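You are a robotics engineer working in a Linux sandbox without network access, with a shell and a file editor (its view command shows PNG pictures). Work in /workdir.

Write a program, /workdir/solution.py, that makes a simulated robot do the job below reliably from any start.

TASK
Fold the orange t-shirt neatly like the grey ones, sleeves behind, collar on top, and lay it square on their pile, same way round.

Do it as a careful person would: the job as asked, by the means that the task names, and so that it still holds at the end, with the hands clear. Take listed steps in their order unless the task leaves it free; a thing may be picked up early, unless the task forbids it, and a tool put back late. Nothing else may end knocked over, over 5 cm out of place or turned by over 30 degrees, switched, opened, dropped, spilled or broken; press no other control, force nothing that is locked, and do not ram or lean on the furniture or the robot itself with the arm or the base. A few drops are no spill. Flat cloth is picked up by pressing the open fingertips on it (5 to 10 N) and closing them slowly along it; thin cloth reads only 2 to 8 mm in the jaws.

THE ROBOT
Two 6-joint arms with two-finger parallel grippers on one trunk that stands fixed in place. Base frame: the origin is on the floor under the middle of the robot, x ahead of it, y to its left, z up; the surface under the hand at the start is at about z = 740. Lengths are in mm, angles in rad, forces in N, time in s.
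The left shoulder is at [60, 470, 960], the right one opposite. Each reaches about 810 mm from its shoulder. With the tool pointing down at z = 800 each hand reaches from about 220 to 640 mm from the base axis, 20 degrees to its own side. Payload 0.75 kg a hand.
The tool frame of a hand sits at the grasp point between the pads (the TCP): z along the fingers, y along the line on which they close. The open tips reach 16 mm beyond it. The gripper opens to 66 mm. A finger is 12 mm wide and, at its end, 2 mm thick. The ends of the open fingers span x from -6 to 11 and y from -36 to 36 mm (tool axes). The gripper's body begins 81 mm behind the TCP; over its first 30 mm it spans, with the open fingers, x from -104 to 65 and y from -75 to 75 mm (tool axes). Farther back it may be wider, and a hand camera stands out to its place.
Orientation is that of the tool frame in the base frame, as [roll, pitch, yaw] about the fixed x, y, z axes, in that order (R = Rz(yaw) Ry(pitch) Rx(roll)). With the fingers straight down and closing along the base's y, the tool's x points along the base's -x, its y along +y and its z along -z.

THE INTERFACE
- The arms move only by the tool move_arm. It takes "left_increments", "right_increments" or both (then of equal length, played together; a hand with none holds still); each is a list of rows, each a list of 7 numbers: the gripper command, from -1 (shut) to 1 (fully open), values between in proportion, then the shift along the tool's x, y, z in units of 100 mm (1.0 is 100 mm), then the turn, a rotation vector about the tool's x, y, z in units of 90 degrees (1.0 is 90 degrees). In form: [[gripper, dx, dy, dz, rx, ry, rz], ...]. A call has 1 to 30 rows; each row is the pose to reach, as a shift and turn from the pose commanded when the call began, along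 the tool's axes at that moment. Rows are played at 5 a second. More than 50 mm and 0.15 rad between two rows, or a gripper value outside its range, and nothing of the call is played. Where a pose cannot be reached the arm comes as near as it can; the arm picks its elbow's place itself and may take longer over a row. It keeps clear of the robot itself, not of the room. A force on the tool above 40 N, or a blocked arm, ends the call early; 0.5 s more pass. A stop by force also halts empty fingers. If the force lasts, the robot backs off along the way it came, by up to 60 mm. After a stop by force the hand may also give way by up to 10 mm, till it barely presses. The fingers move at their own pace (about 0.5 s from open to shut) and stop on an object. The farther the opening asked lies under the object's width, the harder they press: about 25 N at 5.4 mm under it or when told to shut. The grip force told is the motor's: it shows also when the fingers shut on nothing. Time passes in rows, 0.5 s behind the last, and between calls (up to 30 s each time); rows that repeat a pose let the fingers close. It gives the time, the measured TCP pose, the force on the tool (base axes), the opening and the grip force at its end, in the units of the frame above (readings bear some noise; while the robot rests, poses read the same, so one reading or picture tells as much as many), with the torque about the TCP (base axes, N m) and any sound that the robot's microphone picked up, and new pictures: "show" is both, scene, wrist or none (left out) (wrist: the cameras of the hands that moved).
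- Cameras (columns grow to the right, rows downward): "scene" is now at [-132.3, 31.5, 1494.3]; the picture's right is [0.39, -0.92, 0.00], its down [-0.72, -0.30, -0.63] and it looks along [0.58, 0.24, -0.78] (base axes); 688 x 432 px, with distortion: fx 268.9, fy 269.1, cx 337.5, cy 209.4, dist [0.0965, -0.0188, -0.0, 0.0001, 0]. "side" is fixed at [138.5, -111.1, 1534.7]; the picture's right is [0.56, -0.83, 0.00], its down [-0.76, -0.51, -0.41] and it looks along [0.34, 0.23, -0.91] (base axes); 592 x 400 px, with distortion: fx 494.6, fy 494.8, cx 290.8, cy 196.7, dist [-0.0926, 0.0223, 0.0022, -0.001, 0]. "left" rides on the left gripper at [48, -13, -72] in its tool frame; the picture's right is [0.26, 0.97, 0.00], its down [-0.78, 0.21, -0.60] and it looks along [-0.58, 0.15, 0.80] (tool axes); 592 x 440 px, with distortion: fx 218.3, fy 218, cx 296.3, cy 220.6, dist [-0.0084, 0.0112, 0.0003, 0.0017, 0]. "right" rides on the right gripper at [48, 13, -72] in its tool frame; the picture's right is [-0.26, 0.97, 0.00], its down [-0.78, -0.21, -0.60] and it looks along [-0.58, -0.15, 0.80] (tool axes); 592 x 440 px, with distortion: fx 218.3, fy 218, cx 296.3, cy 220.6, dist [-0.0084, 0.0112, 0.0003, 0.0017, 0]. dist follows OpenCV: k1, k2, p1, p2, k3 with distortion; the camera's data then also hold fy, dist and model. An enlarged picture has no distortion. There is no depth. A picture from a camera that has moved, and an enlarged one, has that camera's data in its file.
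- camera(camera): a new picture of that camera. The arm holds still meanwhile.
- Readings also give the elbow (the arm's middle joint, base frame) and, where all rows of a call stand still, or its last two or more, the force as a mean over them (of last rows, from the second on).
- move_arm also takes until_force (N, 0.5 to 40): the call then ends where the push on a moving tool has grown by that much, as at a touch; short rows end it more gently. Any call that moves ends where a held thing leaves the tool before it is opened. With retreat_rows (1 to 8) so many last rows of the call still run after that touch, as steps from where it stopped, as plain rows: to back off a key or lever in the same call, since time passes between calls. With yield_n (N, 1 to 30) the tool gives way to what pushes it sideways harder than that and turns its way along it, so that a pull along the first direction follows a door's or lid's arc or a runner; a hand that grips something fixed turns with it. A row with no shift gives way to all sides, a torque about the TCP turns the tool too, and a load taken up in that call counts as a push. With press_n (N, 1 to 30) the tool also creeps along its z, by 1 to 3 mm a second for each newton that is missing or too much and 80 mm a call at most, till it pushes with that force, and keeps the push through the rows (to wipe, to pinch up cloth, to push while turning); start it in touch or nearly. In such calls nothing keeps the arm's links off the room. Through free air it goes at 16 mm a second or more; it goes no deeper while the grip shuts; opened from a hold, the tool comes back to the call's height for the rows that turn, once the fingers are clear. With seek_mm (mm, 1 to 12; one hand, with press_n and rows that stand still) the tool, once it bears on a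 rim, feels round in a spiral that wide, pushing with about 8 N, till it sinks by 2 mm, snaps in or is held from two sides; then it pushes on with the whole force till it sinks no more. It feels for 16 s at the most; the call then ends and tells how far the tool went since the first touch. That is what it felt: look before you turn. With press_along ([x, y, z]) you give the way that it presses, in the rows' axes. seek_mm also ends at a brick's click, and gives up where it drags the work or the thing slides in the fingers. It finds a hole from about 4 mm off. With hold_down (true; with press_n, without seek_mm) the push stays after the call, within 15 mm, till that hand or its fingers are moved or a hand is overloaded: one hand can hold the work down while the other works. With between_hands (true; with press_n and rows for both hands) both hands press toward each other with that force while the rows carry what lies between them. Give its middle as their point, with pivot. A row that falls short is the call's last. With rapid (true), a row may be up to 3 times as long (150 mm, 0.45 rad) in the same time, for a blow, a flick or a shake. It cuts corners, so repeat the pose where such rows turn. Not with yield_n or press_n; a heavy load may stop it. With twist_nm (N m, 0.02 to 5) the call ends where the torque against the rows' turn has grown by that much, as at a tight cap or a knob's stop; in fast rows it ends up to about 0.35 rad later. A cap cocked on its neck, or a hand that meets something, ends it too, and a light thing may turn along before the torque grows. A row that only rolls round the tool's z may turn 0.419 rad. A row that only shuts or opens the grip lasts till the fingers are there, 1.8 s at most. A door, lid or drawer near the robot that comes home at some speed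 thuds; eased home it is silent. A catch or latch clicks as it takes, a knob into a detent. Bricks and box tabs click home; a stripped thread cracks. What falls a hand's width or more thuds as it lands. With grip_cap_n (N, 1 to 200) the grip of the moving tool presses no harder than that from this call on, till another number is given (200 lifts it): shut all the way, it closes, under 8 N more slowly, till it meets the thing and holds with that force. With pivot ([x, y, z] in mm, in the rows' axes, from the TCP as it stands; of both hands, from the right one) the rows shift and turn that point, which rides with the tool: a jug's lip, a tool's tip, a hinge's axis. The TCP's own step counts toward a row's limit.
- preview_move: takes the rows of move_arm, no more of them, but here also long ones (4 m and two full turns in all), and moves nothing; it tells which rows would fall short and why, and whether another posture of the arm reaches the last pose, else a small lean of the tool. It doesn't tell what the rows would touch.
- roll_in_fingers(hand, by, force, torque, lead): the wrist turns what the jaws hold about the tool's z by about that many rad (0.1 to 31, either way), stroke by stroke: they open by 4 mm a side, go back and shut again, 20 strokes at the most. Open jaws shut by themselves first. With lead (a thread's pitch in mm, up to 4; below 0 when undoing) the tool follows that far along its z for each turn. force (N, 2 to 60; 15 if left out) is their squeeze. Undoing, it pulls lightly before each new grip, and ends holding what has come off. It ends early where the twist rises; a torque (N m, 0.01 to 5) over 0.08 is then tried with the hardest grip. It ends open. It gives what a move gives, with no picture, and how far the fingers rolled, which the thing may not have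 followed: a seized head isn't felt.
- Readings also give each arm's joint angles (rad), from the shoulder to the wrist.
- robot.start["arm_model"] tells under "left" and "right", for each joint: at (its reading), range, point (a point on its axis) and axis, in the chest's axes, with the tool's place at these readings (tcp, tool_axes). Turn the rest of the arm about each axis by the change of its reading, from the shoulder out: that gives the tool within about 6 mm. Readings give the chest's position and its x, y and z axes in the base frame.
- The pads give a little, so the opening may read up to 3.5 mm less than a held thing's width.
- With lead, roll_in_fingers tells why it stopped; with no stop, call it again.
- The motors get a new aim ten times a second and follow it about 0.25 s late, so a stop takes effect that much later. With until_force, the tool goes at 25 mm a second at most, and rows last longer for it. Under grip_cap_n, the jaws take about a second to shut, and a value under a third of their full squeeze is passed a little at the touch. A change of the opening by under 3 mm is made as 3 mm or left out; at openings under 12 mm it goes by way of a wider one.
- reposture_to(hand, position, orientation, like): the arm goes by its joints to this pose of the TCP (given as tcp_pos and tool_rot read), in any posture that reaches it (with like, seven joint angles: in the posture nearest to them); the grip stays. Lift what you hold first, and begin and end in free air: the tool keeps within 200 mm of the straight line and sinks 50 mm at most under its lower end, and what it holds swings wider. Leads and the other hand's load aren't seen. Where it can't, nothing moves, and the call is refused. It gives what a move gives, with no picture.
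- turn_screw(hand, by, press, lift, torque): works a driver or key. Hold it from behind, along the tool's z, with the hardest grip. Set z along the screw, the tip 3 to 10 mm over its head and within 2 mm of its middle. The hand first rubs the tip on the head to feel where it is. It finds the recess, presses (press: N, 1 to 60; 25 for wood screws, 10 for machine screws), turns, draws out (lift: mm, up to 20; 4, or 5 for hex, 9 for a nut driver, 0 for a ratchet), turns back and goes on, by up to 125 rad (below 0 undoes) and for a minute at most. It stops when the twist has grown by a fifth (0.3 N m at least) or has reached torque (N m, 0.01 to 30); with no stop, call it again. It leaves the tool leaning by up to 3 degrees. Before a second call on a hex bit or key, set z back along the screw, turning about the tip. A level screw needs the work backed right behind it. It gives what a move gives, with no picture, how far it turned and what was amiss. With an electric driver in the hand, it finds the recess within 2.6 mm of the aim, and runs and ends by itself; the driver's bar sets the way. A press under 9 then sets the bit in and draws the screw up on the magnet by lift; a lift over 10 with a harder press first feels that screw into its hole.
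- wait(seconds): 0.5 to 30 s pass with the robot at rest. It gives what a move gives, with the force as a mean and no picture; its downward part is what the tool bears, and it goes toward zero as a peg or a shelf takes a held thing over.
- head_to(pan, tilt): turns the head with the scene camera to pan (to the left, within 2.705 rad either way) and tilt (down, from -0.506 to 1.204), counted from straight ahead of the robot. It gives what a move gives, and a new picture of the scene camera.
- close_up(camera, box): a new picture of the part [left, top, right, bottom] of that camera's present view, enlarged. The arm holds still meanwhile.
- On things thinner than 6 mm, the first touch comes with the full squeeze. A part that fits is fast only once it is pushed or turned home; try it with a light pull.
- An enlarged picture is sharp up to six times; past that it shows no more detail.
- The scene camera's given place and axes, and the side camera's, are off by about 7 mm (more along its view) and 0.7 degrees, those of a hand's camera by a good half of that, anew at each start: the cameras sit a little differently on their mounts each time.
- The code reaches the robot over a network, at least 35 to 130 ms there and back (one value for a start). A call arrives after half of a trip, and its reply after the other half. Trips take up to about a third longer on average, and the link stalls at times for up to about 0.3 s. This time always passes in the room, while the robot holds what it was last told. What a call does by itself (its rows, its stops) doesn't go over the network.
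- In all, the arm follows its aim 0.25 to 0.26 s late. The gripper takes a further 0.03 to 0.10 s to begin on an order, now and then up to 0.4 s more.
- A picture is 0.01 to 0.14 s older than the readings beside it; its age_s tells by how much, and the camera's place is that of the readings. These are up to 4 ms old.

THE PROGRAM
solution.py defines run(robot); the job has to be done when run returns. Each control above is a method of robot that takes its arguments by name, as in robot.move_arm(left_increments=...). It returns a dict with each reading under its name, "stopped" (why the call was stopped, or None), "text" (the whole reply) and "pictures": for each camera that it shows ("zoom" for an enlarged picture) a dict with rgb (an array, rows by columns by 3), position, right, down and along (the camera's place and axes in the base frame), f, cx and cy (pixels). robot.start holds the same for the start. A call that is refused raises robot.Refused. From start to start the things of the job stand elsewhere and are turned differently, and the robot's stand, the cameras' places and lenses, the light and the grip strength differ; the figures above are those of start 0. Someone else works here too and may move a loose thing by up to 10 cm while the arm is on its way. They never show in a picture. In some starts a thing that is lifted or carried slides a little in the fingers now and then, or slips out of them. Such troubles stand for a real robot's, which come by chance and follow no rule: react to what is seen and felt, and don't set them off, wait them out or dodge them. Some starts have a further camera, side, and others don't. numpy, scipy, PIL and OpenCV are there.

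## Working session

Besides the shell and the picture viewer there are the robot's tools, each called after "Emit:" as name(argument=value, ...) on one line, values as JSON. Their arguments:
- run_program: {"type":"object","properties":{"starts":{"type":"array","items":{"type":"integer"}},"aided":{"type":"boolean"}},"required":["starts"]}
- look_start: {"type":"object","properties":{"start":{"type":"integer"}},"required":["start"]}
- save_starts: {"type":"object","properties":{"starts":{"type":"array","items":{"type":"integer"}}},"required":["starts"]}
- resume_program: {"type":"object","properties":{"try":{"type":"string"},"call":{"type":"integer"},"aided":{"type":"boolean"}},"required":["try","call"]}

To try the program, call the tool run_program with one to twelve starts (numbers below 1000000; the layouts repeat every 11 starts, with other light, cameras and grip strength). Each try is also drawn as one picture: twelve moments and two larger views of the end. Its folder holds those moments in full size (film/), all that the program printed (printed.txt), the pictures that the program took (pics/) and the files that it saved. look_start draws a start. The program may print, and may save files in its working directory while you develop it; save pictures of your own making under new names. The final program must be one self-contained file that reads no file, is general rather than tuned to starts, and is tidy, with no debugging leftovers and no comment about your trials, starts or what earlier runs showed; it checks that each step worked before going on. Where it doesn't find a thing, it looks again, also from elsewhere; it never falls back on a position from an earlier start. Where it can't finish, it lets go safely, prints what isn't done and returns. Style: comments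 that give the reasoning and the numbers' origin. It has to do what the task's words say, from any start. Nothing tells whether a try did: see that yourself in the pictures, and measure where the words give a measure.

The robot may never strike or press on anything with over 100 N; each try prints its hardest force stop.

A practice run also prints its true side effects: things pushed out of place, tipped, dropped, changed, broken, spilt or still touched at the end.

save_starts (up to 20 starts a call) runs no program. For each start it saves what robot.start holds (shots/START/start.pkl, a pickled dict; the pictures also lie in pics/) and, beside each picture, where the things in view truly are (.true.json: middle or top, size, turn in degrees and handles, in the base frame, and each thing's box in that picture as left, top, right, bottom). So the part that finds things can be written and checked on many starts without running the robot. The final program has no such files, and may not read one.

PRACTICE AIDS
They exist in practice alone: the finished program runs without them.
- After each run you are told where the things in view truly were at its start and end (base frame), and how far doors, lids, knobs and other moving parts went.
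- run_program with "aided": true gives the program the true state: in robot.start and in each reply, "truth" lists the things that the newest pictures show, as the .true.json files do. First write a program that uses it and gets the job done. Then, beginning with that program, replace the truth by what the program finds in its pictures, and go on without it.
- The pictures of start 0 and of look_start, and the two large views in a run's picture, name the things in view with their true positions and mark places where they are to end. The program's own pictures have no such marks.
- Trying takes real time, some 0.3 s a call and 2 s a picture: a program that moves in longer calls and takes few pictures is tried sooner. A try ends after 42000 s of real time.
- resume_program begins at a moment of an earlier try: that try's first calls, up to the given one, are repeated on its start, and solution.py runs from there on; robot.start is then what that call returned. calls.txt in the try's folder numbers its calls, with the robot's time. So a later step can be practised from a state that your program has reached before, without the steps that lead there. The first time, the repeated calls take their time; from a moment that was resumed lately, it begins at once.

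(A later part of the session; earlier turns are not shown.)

```bash
cd /workdir && sed -n 273,314p v2.py | cut -c1-240; sed -n 63,153p exp.py | cut -c1-220; head -c 1500 runs/008_start10/log.txt; grep -n "box\|TRUTH\|zoom" runs/008_start10/log.txt | head -20; ls runs/008_start10/pics/*zoom.png
```

```text
def ends(b,W,width,dp,w,thick):
    spec={}; M={}
    for h,s in SGN.items():
        M[h]=(dp,s*max(58,width/2-26)); yaw=W.th-s*90
        spec[h]=(W(*M[h]),-W.u,lean(h,W(*M[h]),ori(yaw,22),yaw,lim=582),w)
    D=pinch(b,spec,thick)
    if D is not None:
        b.paths('lift',**{h:[(W(*M[h],16)+D[h],None,None,2)] for h in M})
        for h in M: b.sync(h,0.5)
    return D,M
def half(b,W,L,width,V):
    dp=28; D,M=ends(b,W,width,dp,46,8)
    if D is None: return False
    W2=Frame(240,W.o[1],W.th)
    b.paths('drag',step=18,**{h:[(W2(*M[h],16)+D[h],None,None)] for h in M})
    N=16; ways={h:[] for h in M}; u1=433+V['uB']-dp
    for h in M:
        R0=b.cmd[h][1]; R1=lean(h,W2(u1+20,M[h][1],V['zH'])+D[h],ori(W.th-SGN[h]*90))
        for k in range(1,N+1):
            a=np.pi*k/N
            p=W2(dp+(u1-dp)*(1-np.cos(a))/2,M[h][1]+SGN[h]*V['spread']*min(1,k/4),16+(V['zH']-16)*k/N+V['HH']*(u1-dp)/2*np.sin(a))+D[h]
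            ways[h].append((p,lean(h,p,mix(R0,R1,k/(N-4))),None))
    b.paths('arc',step=40,kw=dict(show='wrist'),**ways)
    release(b,{h:W.u*20 for h in M})
    return True
def flip(b,W,L,width,V):
    dp=V['dF']; D,M=ends(b,W,width,dp,dp+22,16)
    if D is None: return False
    y=70; W2=Frame(0,y,0); n=L-dp
    def at(h,x,z,f):
        return np.array([x,(1-f)*W(*M[h])[1]+f*(y+M[h][1])+SGN[h]*V['spread'],ZT+z])+D[h]
    x0=W(dp,0)[0]; xa=335
    way=[(x0-15,50,0.),(x0-60,130,0.2),(xa+20,n+10,0.6),(xa-10,n+45,0.9),(xa+10,n+30,1),(xa+70,n-25,1),(xa+140,n*0.45,1),(xa+195,45,1),(xa+225,V['zF'],1)]
    ways={h:[] for h in M}
    for h,s in SGN.items():
        for x,z,f in way:
            p=at(h,x,z,f)
            ways[h].append((p,lean(h,p+[15,0,0],ori(-s*90,22)),None))
    b.paths('hang',step=30,**{h:v[:4] for h,v in ways.items()}); b.zoom()
    b.paths('lay',step=30,**{h:v[4:] for h,v in ways.items()})
    release(b,{h:unit(0)*V['swF'] for h in M},w=30)
    return True
def halfB(b,t,V):
    q,(W,th),L=quad(t); print('strip',q[:,:2].ravel(),L,th)
    dp=28; w=46; spec={}; M={}
    for h,s in SGN.items():
        M[h]=(dp,s*66); yaw=th-s*90
        spec[h]=(W(*M[h]),unit(th+180),ori(yaw,22),w)
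    pinch(b,spec)
    b.paths('lift',**{h:[(W(*M[h],16),None,None,2)] for h in M})
    for h in M: b.sync(h,0.5)
    o=W(0,0); W2,_=pose(240,o[1],th)
    b.paths('drag',step=18,**{h:[(W2(*M[h],16),None,None)] for h in M})
    N=16; ways={h:[] for h in M}; u1=L+V['uB']-dp
    for k in range(1,N+1):
        a=np.pi*k/N
        for h,s in SGN.items():
            p=W2(dp+(u1-dp)*(1-np.cos(a))/2,M[h][1],16+(V['zH']-16)*k/N+V['HH']*(u1-dp)/2*np.sin(a))
            e=W2(u1+20,M[h][1],V['zH']); yaw=th-s*90
            Re=ori(yaw,need(h,e,yaw,radial(h,e)),radial(h,e)); R0=spec[h][2]
            R=Rot.from_rotvec((Re*R0.inv()).as_rotvec()*min(1,k/(N-4)))*R0
            ways[h].append((p,R,None))
    b.paths('arc1',step=40,**{h:v[:9] for h,v in ways.items()}); b.snap('side')
    b.paths('arc2',step=40,kw=dict(show='wrist'),**{h:v[9:] for h,v in ways.items()})
    ways={}
    for h in M:
        p,R=b.cmd[h]; e=p+unit(th)*20+Z(1); ax=R.apply([0,0,-1.])
        ways[h]=[(p+Z(1),R,G(22),2),(e,R,None,2),(e+Z(30)+ax*20,R,None,2),(e+Z(90)+ax*70,R,None)]
    b.paths('rel',**ways)
def halfA(b,t,V):
    q,(W,th),L=quad(t); print('strip',q[:,:2].ravel(),L,th)
    w=50; spec={}; M={}; yaws={}
    for h,s in SGN.items():
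        c=q[2] if s>0 else q[3]; yaw=th-s*V['yA']; out=unit(yaw+s*90); P=c-unit(th+s*42)*36
        M[h]=((P-W(0,0))@unit(th),(P-W(0,0))@unit(th+90)); yaws[h]=yaw
        tl=need(h,P+out*(w/2+1),yaw); print(h,'tilt',tl)
        spec[h]=(P,out,ori(yaw,tl),w)
    pinch(b,spec)
    b.paths('lift',**{h:[(W(*M[h],22),None,None,2)] for h in M})
    for h in M: b.sync(h,0.5)
    N=16; ways={h:[] for h in M}
    for k in range(1,N+1):
        a=np.pi*k/N
        for h,s in SGN.items():
            u0=M[h][0]; u1=L-u0+V['uA']
            p=W(u0+(u1-u0)*(1-np.cos(a))/2,M[h][1],22+(V['zH']-22)*k/N+V['HH']*(u0-u1)/2*np.sin(a))
            Re=ori(yaws[h],35,th-s*40); R0=spec[h][2]
            R=Rot.from_rotvec((Re*R0.inv()).as_rotvec()*k/N)*R0
            ways[h].append((p,R,None))
    b.paths('arc1',step=40,**{h:v[:9] for h,v in ways.items()}); b.snap('side')
    b.paths('arc2',step=40,kw=dict(show='wrist'),**{h:v[9:] for h,v in ways.items()})
    ways={}
    for h,s in SGN.items():
        p,R=b.cmd[h]; ax=R.apply([0,0,-1.]); e=p+Z(2)+unit(th+s*120)*10
        ways[h]=[(p+Z(1),R,G(22),2),(e,R,None,2),(e+Z(40)+ax*20,R,None,2),(e+Z(110)+ax*40,R,None)]
    b.paths('rel',**ways)
def zoom(b):
    f=b.r.start['pictures']['scene']['f']/284
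    b.r.close_up(camera='scene',box=[int(344-200*f),int(216-140*f),int(344+100*f),int(216+50*f)])
def carry(b,t,pile,V):
    q,(W,th),L=quad(t); print('packet',q[:,:2].ravel(),L,th)
    h='left'; dp=V['dC']; w=V['wC']
    if V['plan']=='B': P=W(dp,0); inw=th
    else: P=W(L-dp,0); inw=th+180
    yaw=th-90; out=unit(inw+180)
    R=ori(yaw,V['tC'],inw)
    for k in range(50):
        R=Rot.from_rotvec(unit(yaw-90)*np.radians(k))*ori(yaw,V['tC'],inw)
        if stretch(h,P+out*w/2,R)<592: break
    print('side tilt',k)
    pinch(b,{h:(P,out,R,w)})
    p0=b.cmd[h][0]; top=300
    ways=[(P+Z(20),None,None,2)]+[(P+unit(inw)*(L-40)*(1-np.cos(a))*V['lean']+Z(20+(L-30)*np.sin(a)),None,None) for a in np.radians([20,40,60,80])]
    b.paths('raise',step=35,left=ways); b.sync(h,0.5); zoom(b)
    pc=np.array(pile['centre']); pth=pile['yaw']+90; zp=pile['foot_top_z'][1]-ZT
    Wp,_=pose(pc[0],pc[1],pth)
    # final yaw: the packet's fold end toward the robot, collar side up
    y1=pth+90
    a=b.cmd[h][0]; e=Wp(115+50,0,top)
    n=26; R0=b.cmd[h][1]; T0=R0*ori(yaw).inv(); rows=[]
    for k in range(1,n+1):
        f=k/n; z=a[2]+(e[2]-a[2])*min(1,f*4); g=max(0,(f-0.1)/0.9)
        p=a+(e-a)*g; p[2]=z
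        rows.append((p,Rot.from_rotvec(T0.as_rotvec()*max(0,1-1.2*f))*ori(yaw+(y1-yaw)*f),None))
    b.paths('turn',left=rows); b.sync(h,0.5); zoom(b)
    end=Wp(-114+dp-4,0,zp+V['zC'])
    Re=ori(y1,V['tE'],pth)
    b.paths('down1',step=25,left=[(Wp(115+50,0,zp+L-35),None,None),(Wp(60,0,zp+150),None,None)]); zoom(b)
    b.paths('down2',step=25,left=[(Wp(-40,0,zp+55),Re,None),(end,Re,None,4),(None,None,None,1)]); zoom(b); b.snap('left')
    p=b.cmd[h][0]
    b.paths('rel',left=[(p+Z(1),None,G(30),3),(p+Z(40),None,None,3),(p+Z(130)+unit(0)*20,None,None)])
    b.paths('park',left=[([330,600,1000],ori(0),1)]); zoom(b)
D=dict(dA=30,dB=27,H=0.8,zA=14,zB=18,swA=8,swB=15,tA=40,over=12,uB=8,zH=32,HH=0.75,yA=35,uA=0,dC=32,wC=60,tC=8,lean=0.8,zC=14,tE=0)
{'E': 93, 'dA': 30, 'dB': 27, 'H': 0.8, 'zA': 16, 'zB': 20, 'swA': 8, 'swB': 15, 'tA': 30, 'over': 6, 'uB': -10, 'zH': 26, 'HH': 0.75, 'spread': 0, 'dF': 26, 'zF': 16, 'swF': 15, 'fT': 6, 'rate': 8, 'dC': 28, 'hC': 25, 'fw': 15, 'ov': 4, 'tE': 0, 'swC': 12, 'kind': 'D'}
park     t=3.5 l p=[331.9 517.6 997.3] e=[ 1.9 -2.4 -2.7] er=0.7 F=[4.1 0.8 0.4] w=65.9 ff=0.0
park     t=3.5 r p=[ 331.3 -437.8  997.9] e=[ 1.3  2.2 -2.1] er=0.7 F=[5.1 0.7 1.2] w=65.9 ff=0.1
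TRUTH {'centre': [440.0, -12.0, 742.0], 'corners': [[212.0, 159.0, 742.0], [205.0, -174.0, 742.0], [550.0, -267.0, 743.0], [560.0, 238.0, 743.0]], 'top_z': 748.0, 'own_corners': [[205.0, -174.0, 742.0], [212.0, 159.0, 742.0], [560.0, 238.0, 743.0], [550.0, -267.0, 743.0]], 'lies_open': 1.0, 'neck': [643.0, -16.0, 742.0]}
shirt F(198,-13,-1.6) 0.9774634106553192 0.7987460815047022
above    t=7.5 l p=[516.2 119.3 767.4] e=[-0.1  0.7  5.9] er=0.1 F=[ 0.1 -0.4  2.4] w=65.9 ff=0.1
above    t=7.5 r p=[ 508.8 -161.4  767. ] e=[ 0.3 -0.2  6. ] er=0.2 F=[-0.2  0.6  2.4] w=65.9 ff=0.1
   offset [ 0. -3.  0.] 0.989 26786 [34. 66.]
level    t=8.4 l p=[516.3 119.1 759.7] e=[-0.   0.5  2.2] er=0.1 F=[ 0.1 -0.7  1.9] w=65.9 ff=0.1
level    t=8.4 r p=[ 509.1 -161.5  759.5] e=[ 0.6 -0.3  2.5] er=0.2 F=[0.9 0.8 2.5] w=65.9 ff=0.2
press    t=9.9 l p=[517.4 118.2 746.7] e=[ 1.1 -0.4  7.2] er=0.5 F=[-5.5  4.5  9.7] w=65.9 ff=0.0
press    t=9.9 r p=[ 509.  -161.7  742.2] e=[ 0.4 -0.4  3.3] er=0.2 F=[-3.3 -2.6  5.9] w=65.9 ff=0.0
trim     t=114:TRUTH {'centre': [440.0, -12.0, 742.0], 'corners': [[212.0, 159.0, 742.0], [205.0, -174.0, 742.0], [550.0, -267.0, 743.0], [560.0, 238.0, 743.0]], 'top_z': 748.0, 'own_corners': [[205.0, -174.0, 742.0], [212.0, 159.0, 742.0], [560.0, 238.0, 743.0], [550.0, -267.0, 743.0]], 'lies_open': 1.0, 'neck': [643.0, -16.0, 742.0]}
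24:TRUTH {'centre': [520.0, -1.0, 742.0], 'corners': [[288.0, 159.0, 742.0], [297.0, -174.0, 742.0], [641.0, -246.0, 741.0], [609.0, 250.0, 741.0]], 'top_z': 757.0, 'own_corners': [[297.0, -174.0, 742.0], [288.0, 159.0, 742.0], [609.0, 250.0, 741.0], [641.0, -246.0, 741.0]], 'lies_open': 1.0, 'neck': [721.0, 8.0, 742.0]}
51:TRUTH {'centre': [514.0, 7.0, 742.0], 'corners': [[287.0, 152.0, 742.0], [285.0, -162.0, 742.0], [633.0, -243.0, 742.0], [619.0, 255.0, 741.0]], 'top_z': 755.0, 'own_corners': [[285.0, -162.0, 742.0], [287.0, 152.0, 742.0], [619.0, 255.0, 741.0], [633.0, -243.0, 742.0]], 'lies_open': 1.0, 'neck': [717.0, 11.0, 742.0]}
75:TRUTH {'centre': [515.0, 9.0, 742.0], 'corners': [[283.0, 162.0, 742.0], [286.0, -159.0, 742.0], [632.0, -241.0, 742.0], [621.0, 257.0, 741.0]], 'top_z': 755.0, 'own_corners': [[286.0, -159.0, 742.0], [283.0, 162.0, 742.0], [621.0, 257.0, 741.0], [632.0, -241.0, 742.0]], 'lies_open': 1.0, 'neck': [717.0, 13.0, 742.0]}
103:TRUTH {'centre': [519.0, 21.0, 744.0], 'corners': [[288.0, 141.0, 742.0], [290.0, -120.0, 742.0], [639.0, -201.0, 742.0], [711.0, 143.0, 749.0]], 'top_z': 774.0, 'own_corners': [[290.0, -120.0, 742.0], [306.0, 88.0, 750.0], [623.0, 2.0, 758.0], [639.0, -201.0, 742.0]], 'lies_open': 0.83, 'neck': [720.0, 54.0, 742.0]}
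136:TRUTH {'centre': [518.0, -20.0, 747.0], 'corners': [[288.0, 74.0, 742.0], [291.0, -121.0, 752.0], [713.0, -111.0, 747.0], [713.0, 70.0, 749.0]], 'top_z': 774.0, 'own_corners': [[305.0, -67.0, 749.0], [307.0, 20.0, 750.0], [621.0, -69.0, 751.0], [623.0, 27.0, 761.0]], 'lies_open': 0.57, 'neck': [720.0, -20.0, 742.0]}
137:box F(276,-32,-0.7) 430.0175875295627 197.35601612149082
169:TRUTH {'centre': [578.0, -21.0, 752.0], 'corners': [[483.0, 77.0, 752.0], [482.0, -113.0, 752.0], [686.0, -111.0, 745.0], [684.0, 72.0, 746.0]], 'top_z': 777.0, 'own_corners': [[680.0, -81.0, 748.0], [681.0, 20.0, 746.0], [595.0, -69.0, 750.0], [594.0, 29.0, 756.0]], 'lies_open': 0.29, 'neck': [692.0, -19.0, 742.0]}
170:box F(467,-31,-3.2) 211.9771486740128 208.70006609037773
193:TRUTH {'centre': [338.0, 77.0, 855.0], 'corners': [[280.0, -26.0, 756.0], [372.0, -40.0, 760.0], [401.0, 182.0, 788.0], [330.0, 186.0, 768.0]], 'top_z': 972.0, 'own_corners': [[362.0, -44.0, 756.0], [363.0, 168.0, 771.0], [316.0, 57.0, 802.0], [340.0, 70.0, 781.0]], 'lies_open': 0.13, 'neck': [310.0, 80.0, 744.0]}
200:TRUTH {'centre': [482.0, 84.0, 754.0], 'corners': [[379.0, -30.0, 760.0], [569.0, -15.0, 744.0], [587.0, 182.0, 756.0], [384.0, 211.0, 749.0]], 'top_z': 787.0, 'own_corners': [[414.0, -9.0, 742.0], [442.0, 202.0, 752.0], [443.0, 82.0, 745.0], [424.0, 32.0, 750.0]], 'lies_open': 0.38, 'neck': [357.0, 104.0, 742.0]}
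201:box F(575,47,169.8) 235.64324993753604 252.9436894608139
208:TRUTH {'centre': [445.0, 75.0, 754.0], 'corners': [[318.0, 114.0, 746.0], [406.0, -59.0, 760.0], [593.0, 28.0, 750.0], [479.0, 219.0, 755.0]], 'top_z': 785.0, 'own_corners': [[458.0, 186.0, 742.0], [542.0, -1.0, 753.0], [472.0, 91.0, 744.0], [471.0, 147.0, 751.0]], 'lies_open': 0.37, 'neck': [557.0, 111.0, 750.0]}
209:box F(336,23,23.8) 224.63909345725838 249.81588591830103
216:TRUTH {'centre': [570.0, 183.0, 753.0], 'corners': [[464.0, 261.0, 746.0], [483.0, 80.0, 762.0], [688.0, 76.0, 751.0], [648.0, 312.0, 753.0]], 'top_z': 785.0, 'own_corners': [[618.0, 285.0, 742.0], [628.0, 71.0, 753.0], [606.0, 190.0, 744.0], [621.0, 243.0, 751.0]], 'lies_open': 0.37, 'neck': [696.0, 182.0, 742.0]}
217:box F(451,171,2.4) 227.96266362190215 250.26519259921145
241:TRUTH {'centre': [570.0, 183.0, 753.0], 'corners': [[464.0, 261.0, 746.0], [483.0, 80.0, 762.0], [688.0, 76.0, 751.0], [648.0, 312.0, 753.0]], 'top_z': 785.0, 'own_corners': [[618.0, 285.0, 742.0], [628.0, 71.0, 753.0], [606.0, 190.0, 744.0], [621.0, 243.0, 751.0]], 'lies_open': 0.37, 'neck': [696.0, 182.0, 742.0]}
242:box F(451,171,2.7) 227.7187896413223 250.39123036415455
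266:TRUTH {'centre': [571.0, 183.0, 754.0], 'corners': [[518.0, 304.0, 748.0], [483.0, 80.0, 762.0], [688.0, 75.0, 751.0], [656.0, 305.0, 752.0]], 'top_z': 787.0, 'own_corners': [[618.0, 285.0, 742.0], [628.0, 71.0, 753.0], [607.0, 190.0, 744.0], [622.0, 244.0, 751.0]], 'lies_open': 0.36, 'neck': [696.0, 182.0, 742.0]}
267:box F(468,134,17.0) 219.0603007724489 242.7454591504298
runs/008_start10/pics/003_zoom.png
runs/008_start10/pics/017_zoom.png
runs/008_start10/pics/035_zoom.png
runs/008_start10/pics/051_zoom.png
runs/008_start10/pics/071_zoom.png
runs/008_start10/pics/096_zoom.png
runs/008_start10/pics/118_zoom.png
runs/008_start10/pics/134_zoom.png
runs/008_start10/pics/139_zoom.png
runs/008_start10/pics/148_zoom.png
runs/008_start10/pics/156_zoom.png
runs/008_start10/pics/170_zoom.png
runs/008_start10/pics/184_zoom.png
runs/008_start10/pics/199_zoom.png
runs/008_start10/pics/201_zoom.png
```

```bash
cd /workdir; ls; wc -l v4.py; sed -n 1,420p v4.py
```

```text
exp.py
fake.py
fake3.py
fake4.py
lib0.py
m1.py
m2.py
m3.py
m4.py
m5.py
pics
runs
shots
solution.py
start0
t1.py
t2.py
t3.py
t4.py
t5.py
tmp
util.py
v2.py
v3.py
v4.py
681 v4.py
import re
from collections import namedtuple

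import cv2
import numpy as np
from scipy.spatial import cKDTree
from scipy.spatial.transform import Rotation as Rot

np.set_printoptions(precision=1, suppress=True, linewidth=200)  #DBG
_log = open('log.txt', 'w')  #DBG
V = {}  #DBG
def note(*a):  #DBG
    _log.write(' '.join(str(x) for x in a) + '\n'); _log.flush()  #DBG

SIDE = {'left': 1, 'right': -1}
SHOULDER = {'left': np.array([60., 470, 960]), 'right': np.array([60., -470, 960])}
TABLE = 741.
TIP = np.array([2.5, 0, 16.])
DOWN = Rot.from_euler('xyz', [np.pi, 0, np.pi])
PILE_LENGTH, PILE_WIDTH, PILE_HEIGHT = 229., 189., 42.
HALF_PATTERN = [(0, 166.5), (259, 166.5), (245, 203), (337, 260), (346, 253), (409, 138),
                (438, 66), (451, 54), (438, 30), (433, 0)]
LENGTH = 451.


class GiveUp(Exception):
    pass


class Interrupted(Exception):
    pass


def unit(heading):
    return np.array([np.cos(np.radians(heading)), np.sin(np.radians(heading)), 0.])


def up(z):
    return np.array([0., 0., z])


def flat(v):
    return np.array([v[0], v[1], 0.])


class Frame:
    def __init__(self, origin, heading):
        self.origin, self.heading = np.array([origin[0], origin[1], TABLE]), heading
        self.u, self.v = unit(heading), unit(heading + 90)

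    def __call__(self, u, v, z=0.):
        return self.origin + self.u * u + self.v * v + up(z)

    def local(self, points):
        d = np.asarray(points)[..., :2] - self.origin[:2]
        return np.stack([d @ self.u[:2], d @ self.v[:2]], -1)

    def __repr__(s): return f'F({s.origin[0]:.0f},{s.origin[1]:.0f},{s.heading:.1f})'  #DBG


def spin(degrees):
    return Rot.from_euler('z', degrees, degrees=True)


def tilted(turn, degrees, toward):
    return Rot.from_rotvec(unit(toward - 90) * np.radians(degrees)) * turn


def pointing(yaw, tilt=0., toward=0.):
    return tilted(spin(yaw) * DOWN, tilt, toward)


def blend(a, b, share):
    return Rot.from_rotvec((b * a.inv()).as_rotvec() * np.clip(share, 0, 1)) * a


def bearing(hand, point):
    d = np.asarray(point)[:2] - SHOULDER[hand][:2]
    return np.degrees(np.arctan2(d[1], d[0]))


def in_reach(hand, points, turn, toward=None, limit=592):
    points = np.atleast_2d(points)
    toward = bearing(hand, points[-1]) if toward is None else toward
    for degrees in range(62):
        leaning = tilted(turn, degrees, toward)
        if np.linalg.norm(points - leaning.apply([0, 0, 216.]) - SHOULDER[hand], axis=1).max() <= limit:
            break
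    if degrees > 50: note('STEEP', hand, degrees, points[-1])  #DBG
    return leaning


def lowest(turn, opening):
    return max(-turn.apply([x, y, 0])[2] for x in (-8.5, 8.5) for y in (-opening / 2, opening / 2))


# ---------------------------------------------------------------- seeing
AREA = (60, 900, -520, 740)


def project(pic, points):
    d = np.asarray(points, float) - np.asarray(pic['position'])
    depth = np.maximum(d @ np.asarray(pic['along']), 1e-3)
    x, y = (np.clip(d @ np.asarray(pic[axis]) / depth, -2, 2) for axis in ('right', 'down'))
    if pic.get('dist') is not None:
        k1, k2, p1, p2, k3 = pic['dist']
        r2 = x * x + y * y
        k = 1 + k1 * r2 + k2 * r2 ** 2 + k3 * r2 ** 3
        x, y = (x * k + 2 * p1 * x * y + p2 * (r2 + 2 * x * x),
                y * k + p1 * (r2 + 2 * y * y) + 2 * p2 * x * y)
    return np.stack([pic['f'] * x + pic['cx'], pic.get('fy', pic['f']) * y + pic['cy']], -1)


def top_view(pic, height, area=AREA):
    x, y = np.meshgrid(np.arange(*area[:2]), np.arange(*area[2:]), indexing='ij')
    at = project(pic, np.stack([x, y, np.full(x.shape, TABLE + height)], -1)).astype(np.float32)
    view = cv2.remap(np.asarray(pic['rgb'], np.float32), at[..., 0], at[..., 1], cv2.INTER_LINEAR)
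    return cv2.GaussianBlur(view, (0, 0), 1.0)


def square(n):
    return np.ones((n, n), np.uint8)


def is_orange(view):
    red, green = view[..., 0], view[..., 1]
    return cv2.morphologyEx(((red - green > 0.31 * red) & (red > 35)).astype(np.uint8), cv2.MORPH_OPEN, square(3))


def is_grey(view):
    warmth = (view[..., 0] - view[..., 2]) / np.maximum(view[..., 0], 10)
    table = warmth[340:740, 300:700]
    return warmth < 0.55 * np.percentile(table[table > 0.2], 20) if (table > 0.2).any() else warmth < 0.2


def pattern_points():
    corners = np.array(HALF_PATTERN + [(u, -v) for u, v in HALF_PATTERN[-2::-1]], float)
    points, normals = [], []
    for a, b in zip(corners, np.roll(corners, -1, 0)):
        length = np.linalg.norm(b - a)
        n = int(length)
        points.append(a + (b - a) * (np.arange(n)[:, None] + 0.5) / n)
        normals.append(np.tile([(b - a)[1] / length, -(b - a)[0] / length], (n, 1)))
    return np.vstack(points), np.vstack(normals)


PATTERN, NORMALS = pattern_points()
PATTERN_TREE = cKDTree(PATTERN)


def fit_pattern(outline, frame, side=0, with_scale=False):
    scale = 1.
    for step in range(50):
        at = frame.local(outline) / scale
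        at = at[at[:, 1] * side > -60]
        gap, nearest = PATTERN_TREE.query(at)
        n = NORMALS[nearest]
        weight = 1 / (1 + (gap / max(3, 40 * 0.85 ** step)) ** 2)
        columns = [n[:, 0], n[:, 1], at[:, 0] * n[:, 1] - at[:, 1] * n[:, 0]]
        if with_scale and step > 15:
            columns.append((at * n).sum(1))
        change = np.linalg.lstsq(np.stack(columns, 1) * weight[:, None],
                                 ((at - PATTERN[nearest]) * n).sum(1) * weight, rcond=None)[0]
        frame = Frame(frame(*change[:2]), frame.heading + np.degrees(change[2]))
        scale *= 1 + change[3:].sum()
    return frame, scale, (gap < 6).mean()


Box = namedtuple('Box', 'frame length width')
Box.__repr__ = lambda b: f'{b.frame} {b.length:.0f}x{b.width:.0f}'  #DBG


def fit_box(outline, heading):
    angle = cv2.minAreaRect(outline.astype(np.float32))[2]
    frame = Frame(outline.mean(0), heading + (angle - heading + 45) % 90 - 45)
    for _ in range(3):
        at = frame.local(outline)
        at -= (at.min(0) + at.max(0)) / 2
        inner = at[abs(at[:, 0]) < 0.75 * at[:, 0].max()]
        slope = np.mean([np.polyfit(*inner[inner[:, 1] * s > 0].T, 1)[0] for s in (1, -1)])
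        frame = Frame(frame.origin, frame.heading + np.degrees(slope))
    at = frame.local(outline)
    low, high = np.percentile(at, [1.5, 98.5], axis=0)
    middle = (low + high) / 2
    inner = at[abs(at[:, 0] - middle[0]) < 0.4 * (high - low)[0], 1]
    right, left = np.median(inner[inner < middle[1]]), np.median(inner[inner > middle[1]])
    return Box(Frame(frame(middle[0], (left + right) / 2), frame.heading), (high - low)[0], left - right)


def fit_pile(pic):
    grey = is_grey(top_view(pic, 20)).astype(np.float32) * 2 - 1
    length, width, rim = int(PILE_LENGTH), int(PILE_WIDTH), 30
    template = np.full((length + rim, width + rim), -3., np.float32)
    template[:length, rim:] = 1
    score = cv2.matchTemplate(grey, template, cv2.TM_CCORR) / np.abs(template).sum()
    i, j = np.unravel_index(np.argmax(score), score.shape)
    far, right = i + length, j + rim
    if score[i, j] < 0.72 or far + 35 > grey.shape[0] or right < 35:
        return None
    ys, xs = np.arange(right + 25, right + 165), np.arange(far - 170, far - 45)
    far_edge = far - 55 + is_grey(top_view(pic, 36))[far - 55:far + 35, ys].sum(0)
    right_edge = right + 40 - is_grey(top_view(pic, 6))[xs, right - 35:right + 40].sum(1)
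    corner = np.array(AREA[::2])
    frame = Frame(corner + [far_edge.mean(), ys.mean()], -np.degrees(np.polyfit(ys, far_edge, 1)[0]))
    across = frame.local(corner + [xs.mean(), right_edge.mean()])[1]
    return Frame(frame(13 - PILE_LENGTH / 2, across + 79), frame.heading)


class Eyes:
    def __init__(self, robot):
        self.robot = robot
        self.along = np.zeros(3)
        self.aside = np.zeros(3)
        self.sightings = []
        self.whole = robot.head_to(pan=0.2, tilt=0.95)['pictures']['scene']

    def picture(self):
        at = project(self.whole, [(x, y, TABLE) for x in (170, 800) for y in (-380, 620)])
        low = np.maximum(at.min(0), 0)
        high = np.minimum(at.max(0), self.whole['rgb'].shape[1::-1])
        r = self.robot.close_up(camera='scene', box=[int(a) for a in (*low, *high)])
        note('ZOOM')  #DBG
        for t in r.get('truth', []): note('TRUTH', t['name'][:11], {k: v for k, v in t.items() if k in ('centre', 'corners', 'top_z', 'yaw', 'neck')})  #DBG
        return r['pictures']['zoom']

    def corrected(self, pic):
        return dict(pic, position=np.array(pic['position']) + self.along + self.aside)

    def adjust(self):
        if self.sightings:
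            self.aside = np.median(self.sightings, axis=0)

    def find(self, pic, height):
        self.raw, self.height = pic, height
        self.pic = self.corrected(pic)
        self.view = top_view(self.pic, height)
        orange = is_orange(self.view)
        contours = cv2.findContours(orange, cv2.RETR_EXTERNAL, cv2.CHAIN_APPROX_NONE)[0]
        if not contours:
            raise GiveUp('the orange shirt is not to be seen')
        contour = max(contours, key=cv2.contourArea)
        self.mask = cv2.drawContours(np.zeros_like(orange), [contour], -1, 1, -1)
        self.outline = contour[:, 0, ::-1] + np.array(AREA[::2], float)
        return self.outline

    def has_moved(self, pile=None):
        view = top_view(self.corrected(self.picture()), self.height)
        was_bare = ~is_grey(self.view) & (is_orange(self.view) == 0)
        bare = ~is_grey(view) & (is_orange(view) == 0) & (view[..., 0] > 0.5 * np.median(self.view[was_bare][:, 0]))
        was_covered = self.mask.copy()
        if pile:
            corners = [pile(u * 90, v * 80)[:2] - AREA[::2] for u, v in ((1, 1), (1, -1), (-1, -1), (-1, 1))]
            cv2.fillConvexPoly(was_covered, np.int32(corners)[:, ::-1].copy(), 1)
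        was_covered = cv2.erode(was_covered, square(13)) > 0
        was_bare = cv2.erode(was_bare.astype(np.uint8), square(13)) > 0
        changed = (bare & was_covered) | ((is_orange(view) > 0) & was_bare)
        n = cv2.morphologyEx(changed.astype(np.uint8), cv2.MORPH_OPEN, square(5)).sum()
        note('   changed', n)  #DBG
        return n > 1200

    def offset(self, hand, point, height, guess, radius):
        pic = self.robot.camera(camera=hand)['pictures'][hand]
        search = radius // 2
        x, y = np.round(point[:2] + guess[:2]).astype(int)
        view = top_view(pic, height, (x - radius, x + radius, y - radius, y + radius))
        red, green, blue = view.transpose(2, 0, 1)
        hue = (green - blue) / np.maximum(red - blue, 8)
        usable = (red > 0.42 * np.percentile(red, 92)) & (red - blue > 0.15 * red)
        usable = cv2.erode(usable.astype(np.uint8), square(3)) > 0
        if usable.sum() < 1500:
            return guess
        low, high = np.percentile(hue[usable], [6, 94])
        if high - low < 0.15:
            return guess
        seen = np.where(hue < low + 0.45 * min(high - low, 0.36), 1, -1).astype(np.float32) * usable
        i, j = np.round(point[:2]).astype(int) - AREA[::2]
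        n = radius + search
        expected = np.pad(self.mask, n)[i:i + 2 * n, j:j + 2 * n].astype(np.float32) * 2 - 1
        score = cv2.matchTemplate(expected, seen, cv2.TM_CCORR)
        steps = np.arange(-search, search + 1)
        a, b = np.unravel_index(np.argmax(score - 6 * np.hypot(steps[:, None], steps)), score.shape)
        d = np.array([x - i - AREA[0] - steps[a], y - j - AREA[2] - steps[b], 0.])
        note('   offset', hand, d, round(0.5 + 0.5 * score[a, b] / usable.sum(), 3), usable.sum())  #DBG
        return d if score[a, b] > 0.7 * usable.sum() else guess


# ---------------------------------------------------------------- moving
Way = namedtuple('Way', 'point turn opening rows', defaults=(None, None, None, 1))
PARKED = {'left': Way(np.array([330., 540, 1000]), DOWN, 66), 'right': Way(np.array([330., -440, 1000]), DOWN, 66)}


class Arms:
    def __init__(self, robot):
        self.robot, self.last = robot, robot.start
        self.aim = {hand: Way(*self.measured(hand), 66) for hand in SIDE}

    def measured(self, hand):
        turn = Rot.from_euler('xyz', self.last[hand + '_tool_rot'])
        return np.array(self.last[hand + '_tcp_pos'], float) + turn.apply(TIP), turn

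    def push(self, hand):
        return (self.last.get(hand + '_mean force') or self.last[hand + '_wrist_force'])[2]

    def width(self, hand):
        return self.last[hand + '_width']

    def rows(self, ways, step):
        rows = {hand: [self.aim[hand]] for hand in ways}
        for stage in zip(*ways.values()):
            legs, count = {}, max(way.rows for way in stage)
            for hand, way in zip(ways, stage):
                a = rows[hand][-1]
                b = Way(*(old if new is None else new for old, new in zip(a, way)))
                b = b._replace(turn=in_reach(hand, b.point, b.turn, limit=597))
                legs[hand] = a, b
                travel = np.linalg.norm(b.point - a.point)
                count = max(count, int(np.ceil(travel / step)), int(np.ceil((b.turn * a.turn.inv()).magnitude() / 0.14)))
            for hand, (a, b) in legs.items():
                rows[hand] += [Way(a.point + (b.point - a.point) * share, blend(a.turn, b.turn, share),
                                   a.opening + (b.opening - a.opening) * share)
                               for share in np.arange(1, count + 1) / count]
        return {hand: poses[1:] for hand, poses in rows.items()}

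    def move(self, ways, step=45, tag=''):
        rows = self.rows(ways, step)
        for _ in range(12):
            done = self.play({hand: poses[:30] for hand, poses in rows.items()}, tag)
            rows = self.rows({hand: poses[done:] for hand, poses in rows.items()}, 45)
            if not any(rows.values()):
                return
        raise Interrupted('an arm cannot follow its path')

    def play(self, rows, tag=''):
        increments = {}
        for hand, poses in rows.items():
            start = self.aim[hand]
            back, tcp = start.turn.inv(), start.point - start.turn.apply(TIP)
            increments[hand + '_increments'] = [
                [float(np.clip(pose.opening / 33 - 1, -1, 1)),
                 *(back.apply(pose.point - pose.turn.apply(TIP) - tcp) / 100).tolist(),
                 *((back * pose.turn).as_rotvec() / (np.pi / 2)).tolist()] for pose in poses]
        self.last = self.robot.move_arm(**increments)
        L = self.last  #DBG
        for h in rows: p, R = self.measured(h); note(f"{tag:8s} t={L['t']:.1f} {h[0]} p={p} e={p-rows[h][-1].point} tilt={np.degrees(np.arccos(-R.apply([0,0,1])[2])):.0f} F={np.array(L.get(h+'_mean force') or L[h+'_wrist_force'])} w={L[h+'_width']} ff={L[h+'_finger_force']}")  #DBG
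        short = re.search(r'out of reach.*?row (\d+)', self.last['text'])
        if not short and not self.last['stopped']:
            self.aim.update({hand: poses[-1] for hand, poses in rows.items()})
            return len(poses)
        note('CUT', L['stopped'], [l for l in L['text'].split('\n') if not l.startswith(('left_', 'right_', 'chest')) and 'joints allow' not in l][:6])  #DBG
        gaps = sum(np.linalg.norm([pose.point for pose in poses] - self.measured(hand)[0], axis=1) for hand, poses in rows.items())
        done = min(int(short[1]), len(poses)) if short else 1 + int(np.argmin(gaps))
        for hand, poses in rows.items():
            self.aim[hand] = Way(*self.measured(hand), poses[done - 1].opening)
        if re.search('force|block', str(self.last['stopped'])):
            raise Interrupted(self.last['stopped'])
        return done

    def at(self, hand):
        return self.aim[hand].point

    def rise(self, hands):
        self.move({hand: [Way(self.at(hand) + up(35), rows=2),
                          Way(self.at(hand) + up(100) - 40 * unit(bearing(hand, self.at(hand))))] for hand in hands}, tag='rise')

    def park(self):
        away = {hand: [way] for hand, way in PARKED.items() if np.linalg.norm(self.at(hand) - way.point) > 30}
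        if away:
            self.move(away, tag='park')

    def trim(self, hands, force, rounds=4):
        for _ in range(rounds):
            deeper = {hand: np.clip((force - self.push(hand)) / 1.4, -4, 5)
                      for hand in hands if abs(force - self.push(hand)) > 2.5}
            if not deeper:
                return
            self.move({hand: [Way(self.at(hand) - up(d)), Way(rows=2)] for hand, d in deeper.items()}, tag='trim')

    def press(self, points, force):
        self.move({hand: [Way(point + up(7)), Way(point, rows=2), Way(rows=2)] for hand, point in points.items()}, tag='press')
        self.trim(points, force)

    def release(self, sweeps, opening=22, lift=1):
        ways = {}
        for hand, sweep in sweeps.items():
            point, back = self.at(hand) + up(lift), self.aim[hand].turn.apply([0, 0, -1.])
            ways[hand] = [Way(point, None, opening, 2), Way(point + sweep, rows=2),
                          Way(point + sweep + up(35) + 20 * back, rows=2), Way(point + sweep + up(90) + 70 * back)]
        self.move(ways, tag='release')


# ---------------------------------------------------------------- the job
Spot = namedtuple('Spot', 'point turn opening')
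Grip = namedtuple('Grip', 'edge out turn depth')


class Job:
    def __init__(self, robot):
        self.arms, self.eyes = Arms(robot), Eyes(robot)
        self.pile = None

    def look(self, height=3):
        self.arms.park()
        self.eyes.adjust()
        note('aside', self.eyes.aside)  #DBG
        return self.eyes.find(self.eyes.picture(), height)

    def debug(self, name, cams=()):  #DBG
        self.eyes.picture(); note(name)  #DBG
        for c in cams:  #DBG
            try: self.eyes.robot.camera(camera=c)  #DBG
            except self.eyes.robot.Refused: pass  #DBG

    def land(self, spots, force, thick=0, radius=60, exact=True, check=True):
        arms, eyes = self.arms, self.eyes
        drop = {hand: lowest(spot.turn, spot.opening) for hand, spot in spots.items()}
        arms.move({hand: [Way(spot.point + up(thick + 70 + drop[hand]), spot.turn, spot.opening),
                          Way(spot.point + up(thick + 18 + drop[hand]), rows=3)] for hand, spot in spots.items()}, tag='above')
        if check and eyes.has_moved(self.pile):
            arms.rise(spots)
            raise Interrupted('something was moved while the hands were on their way')
```

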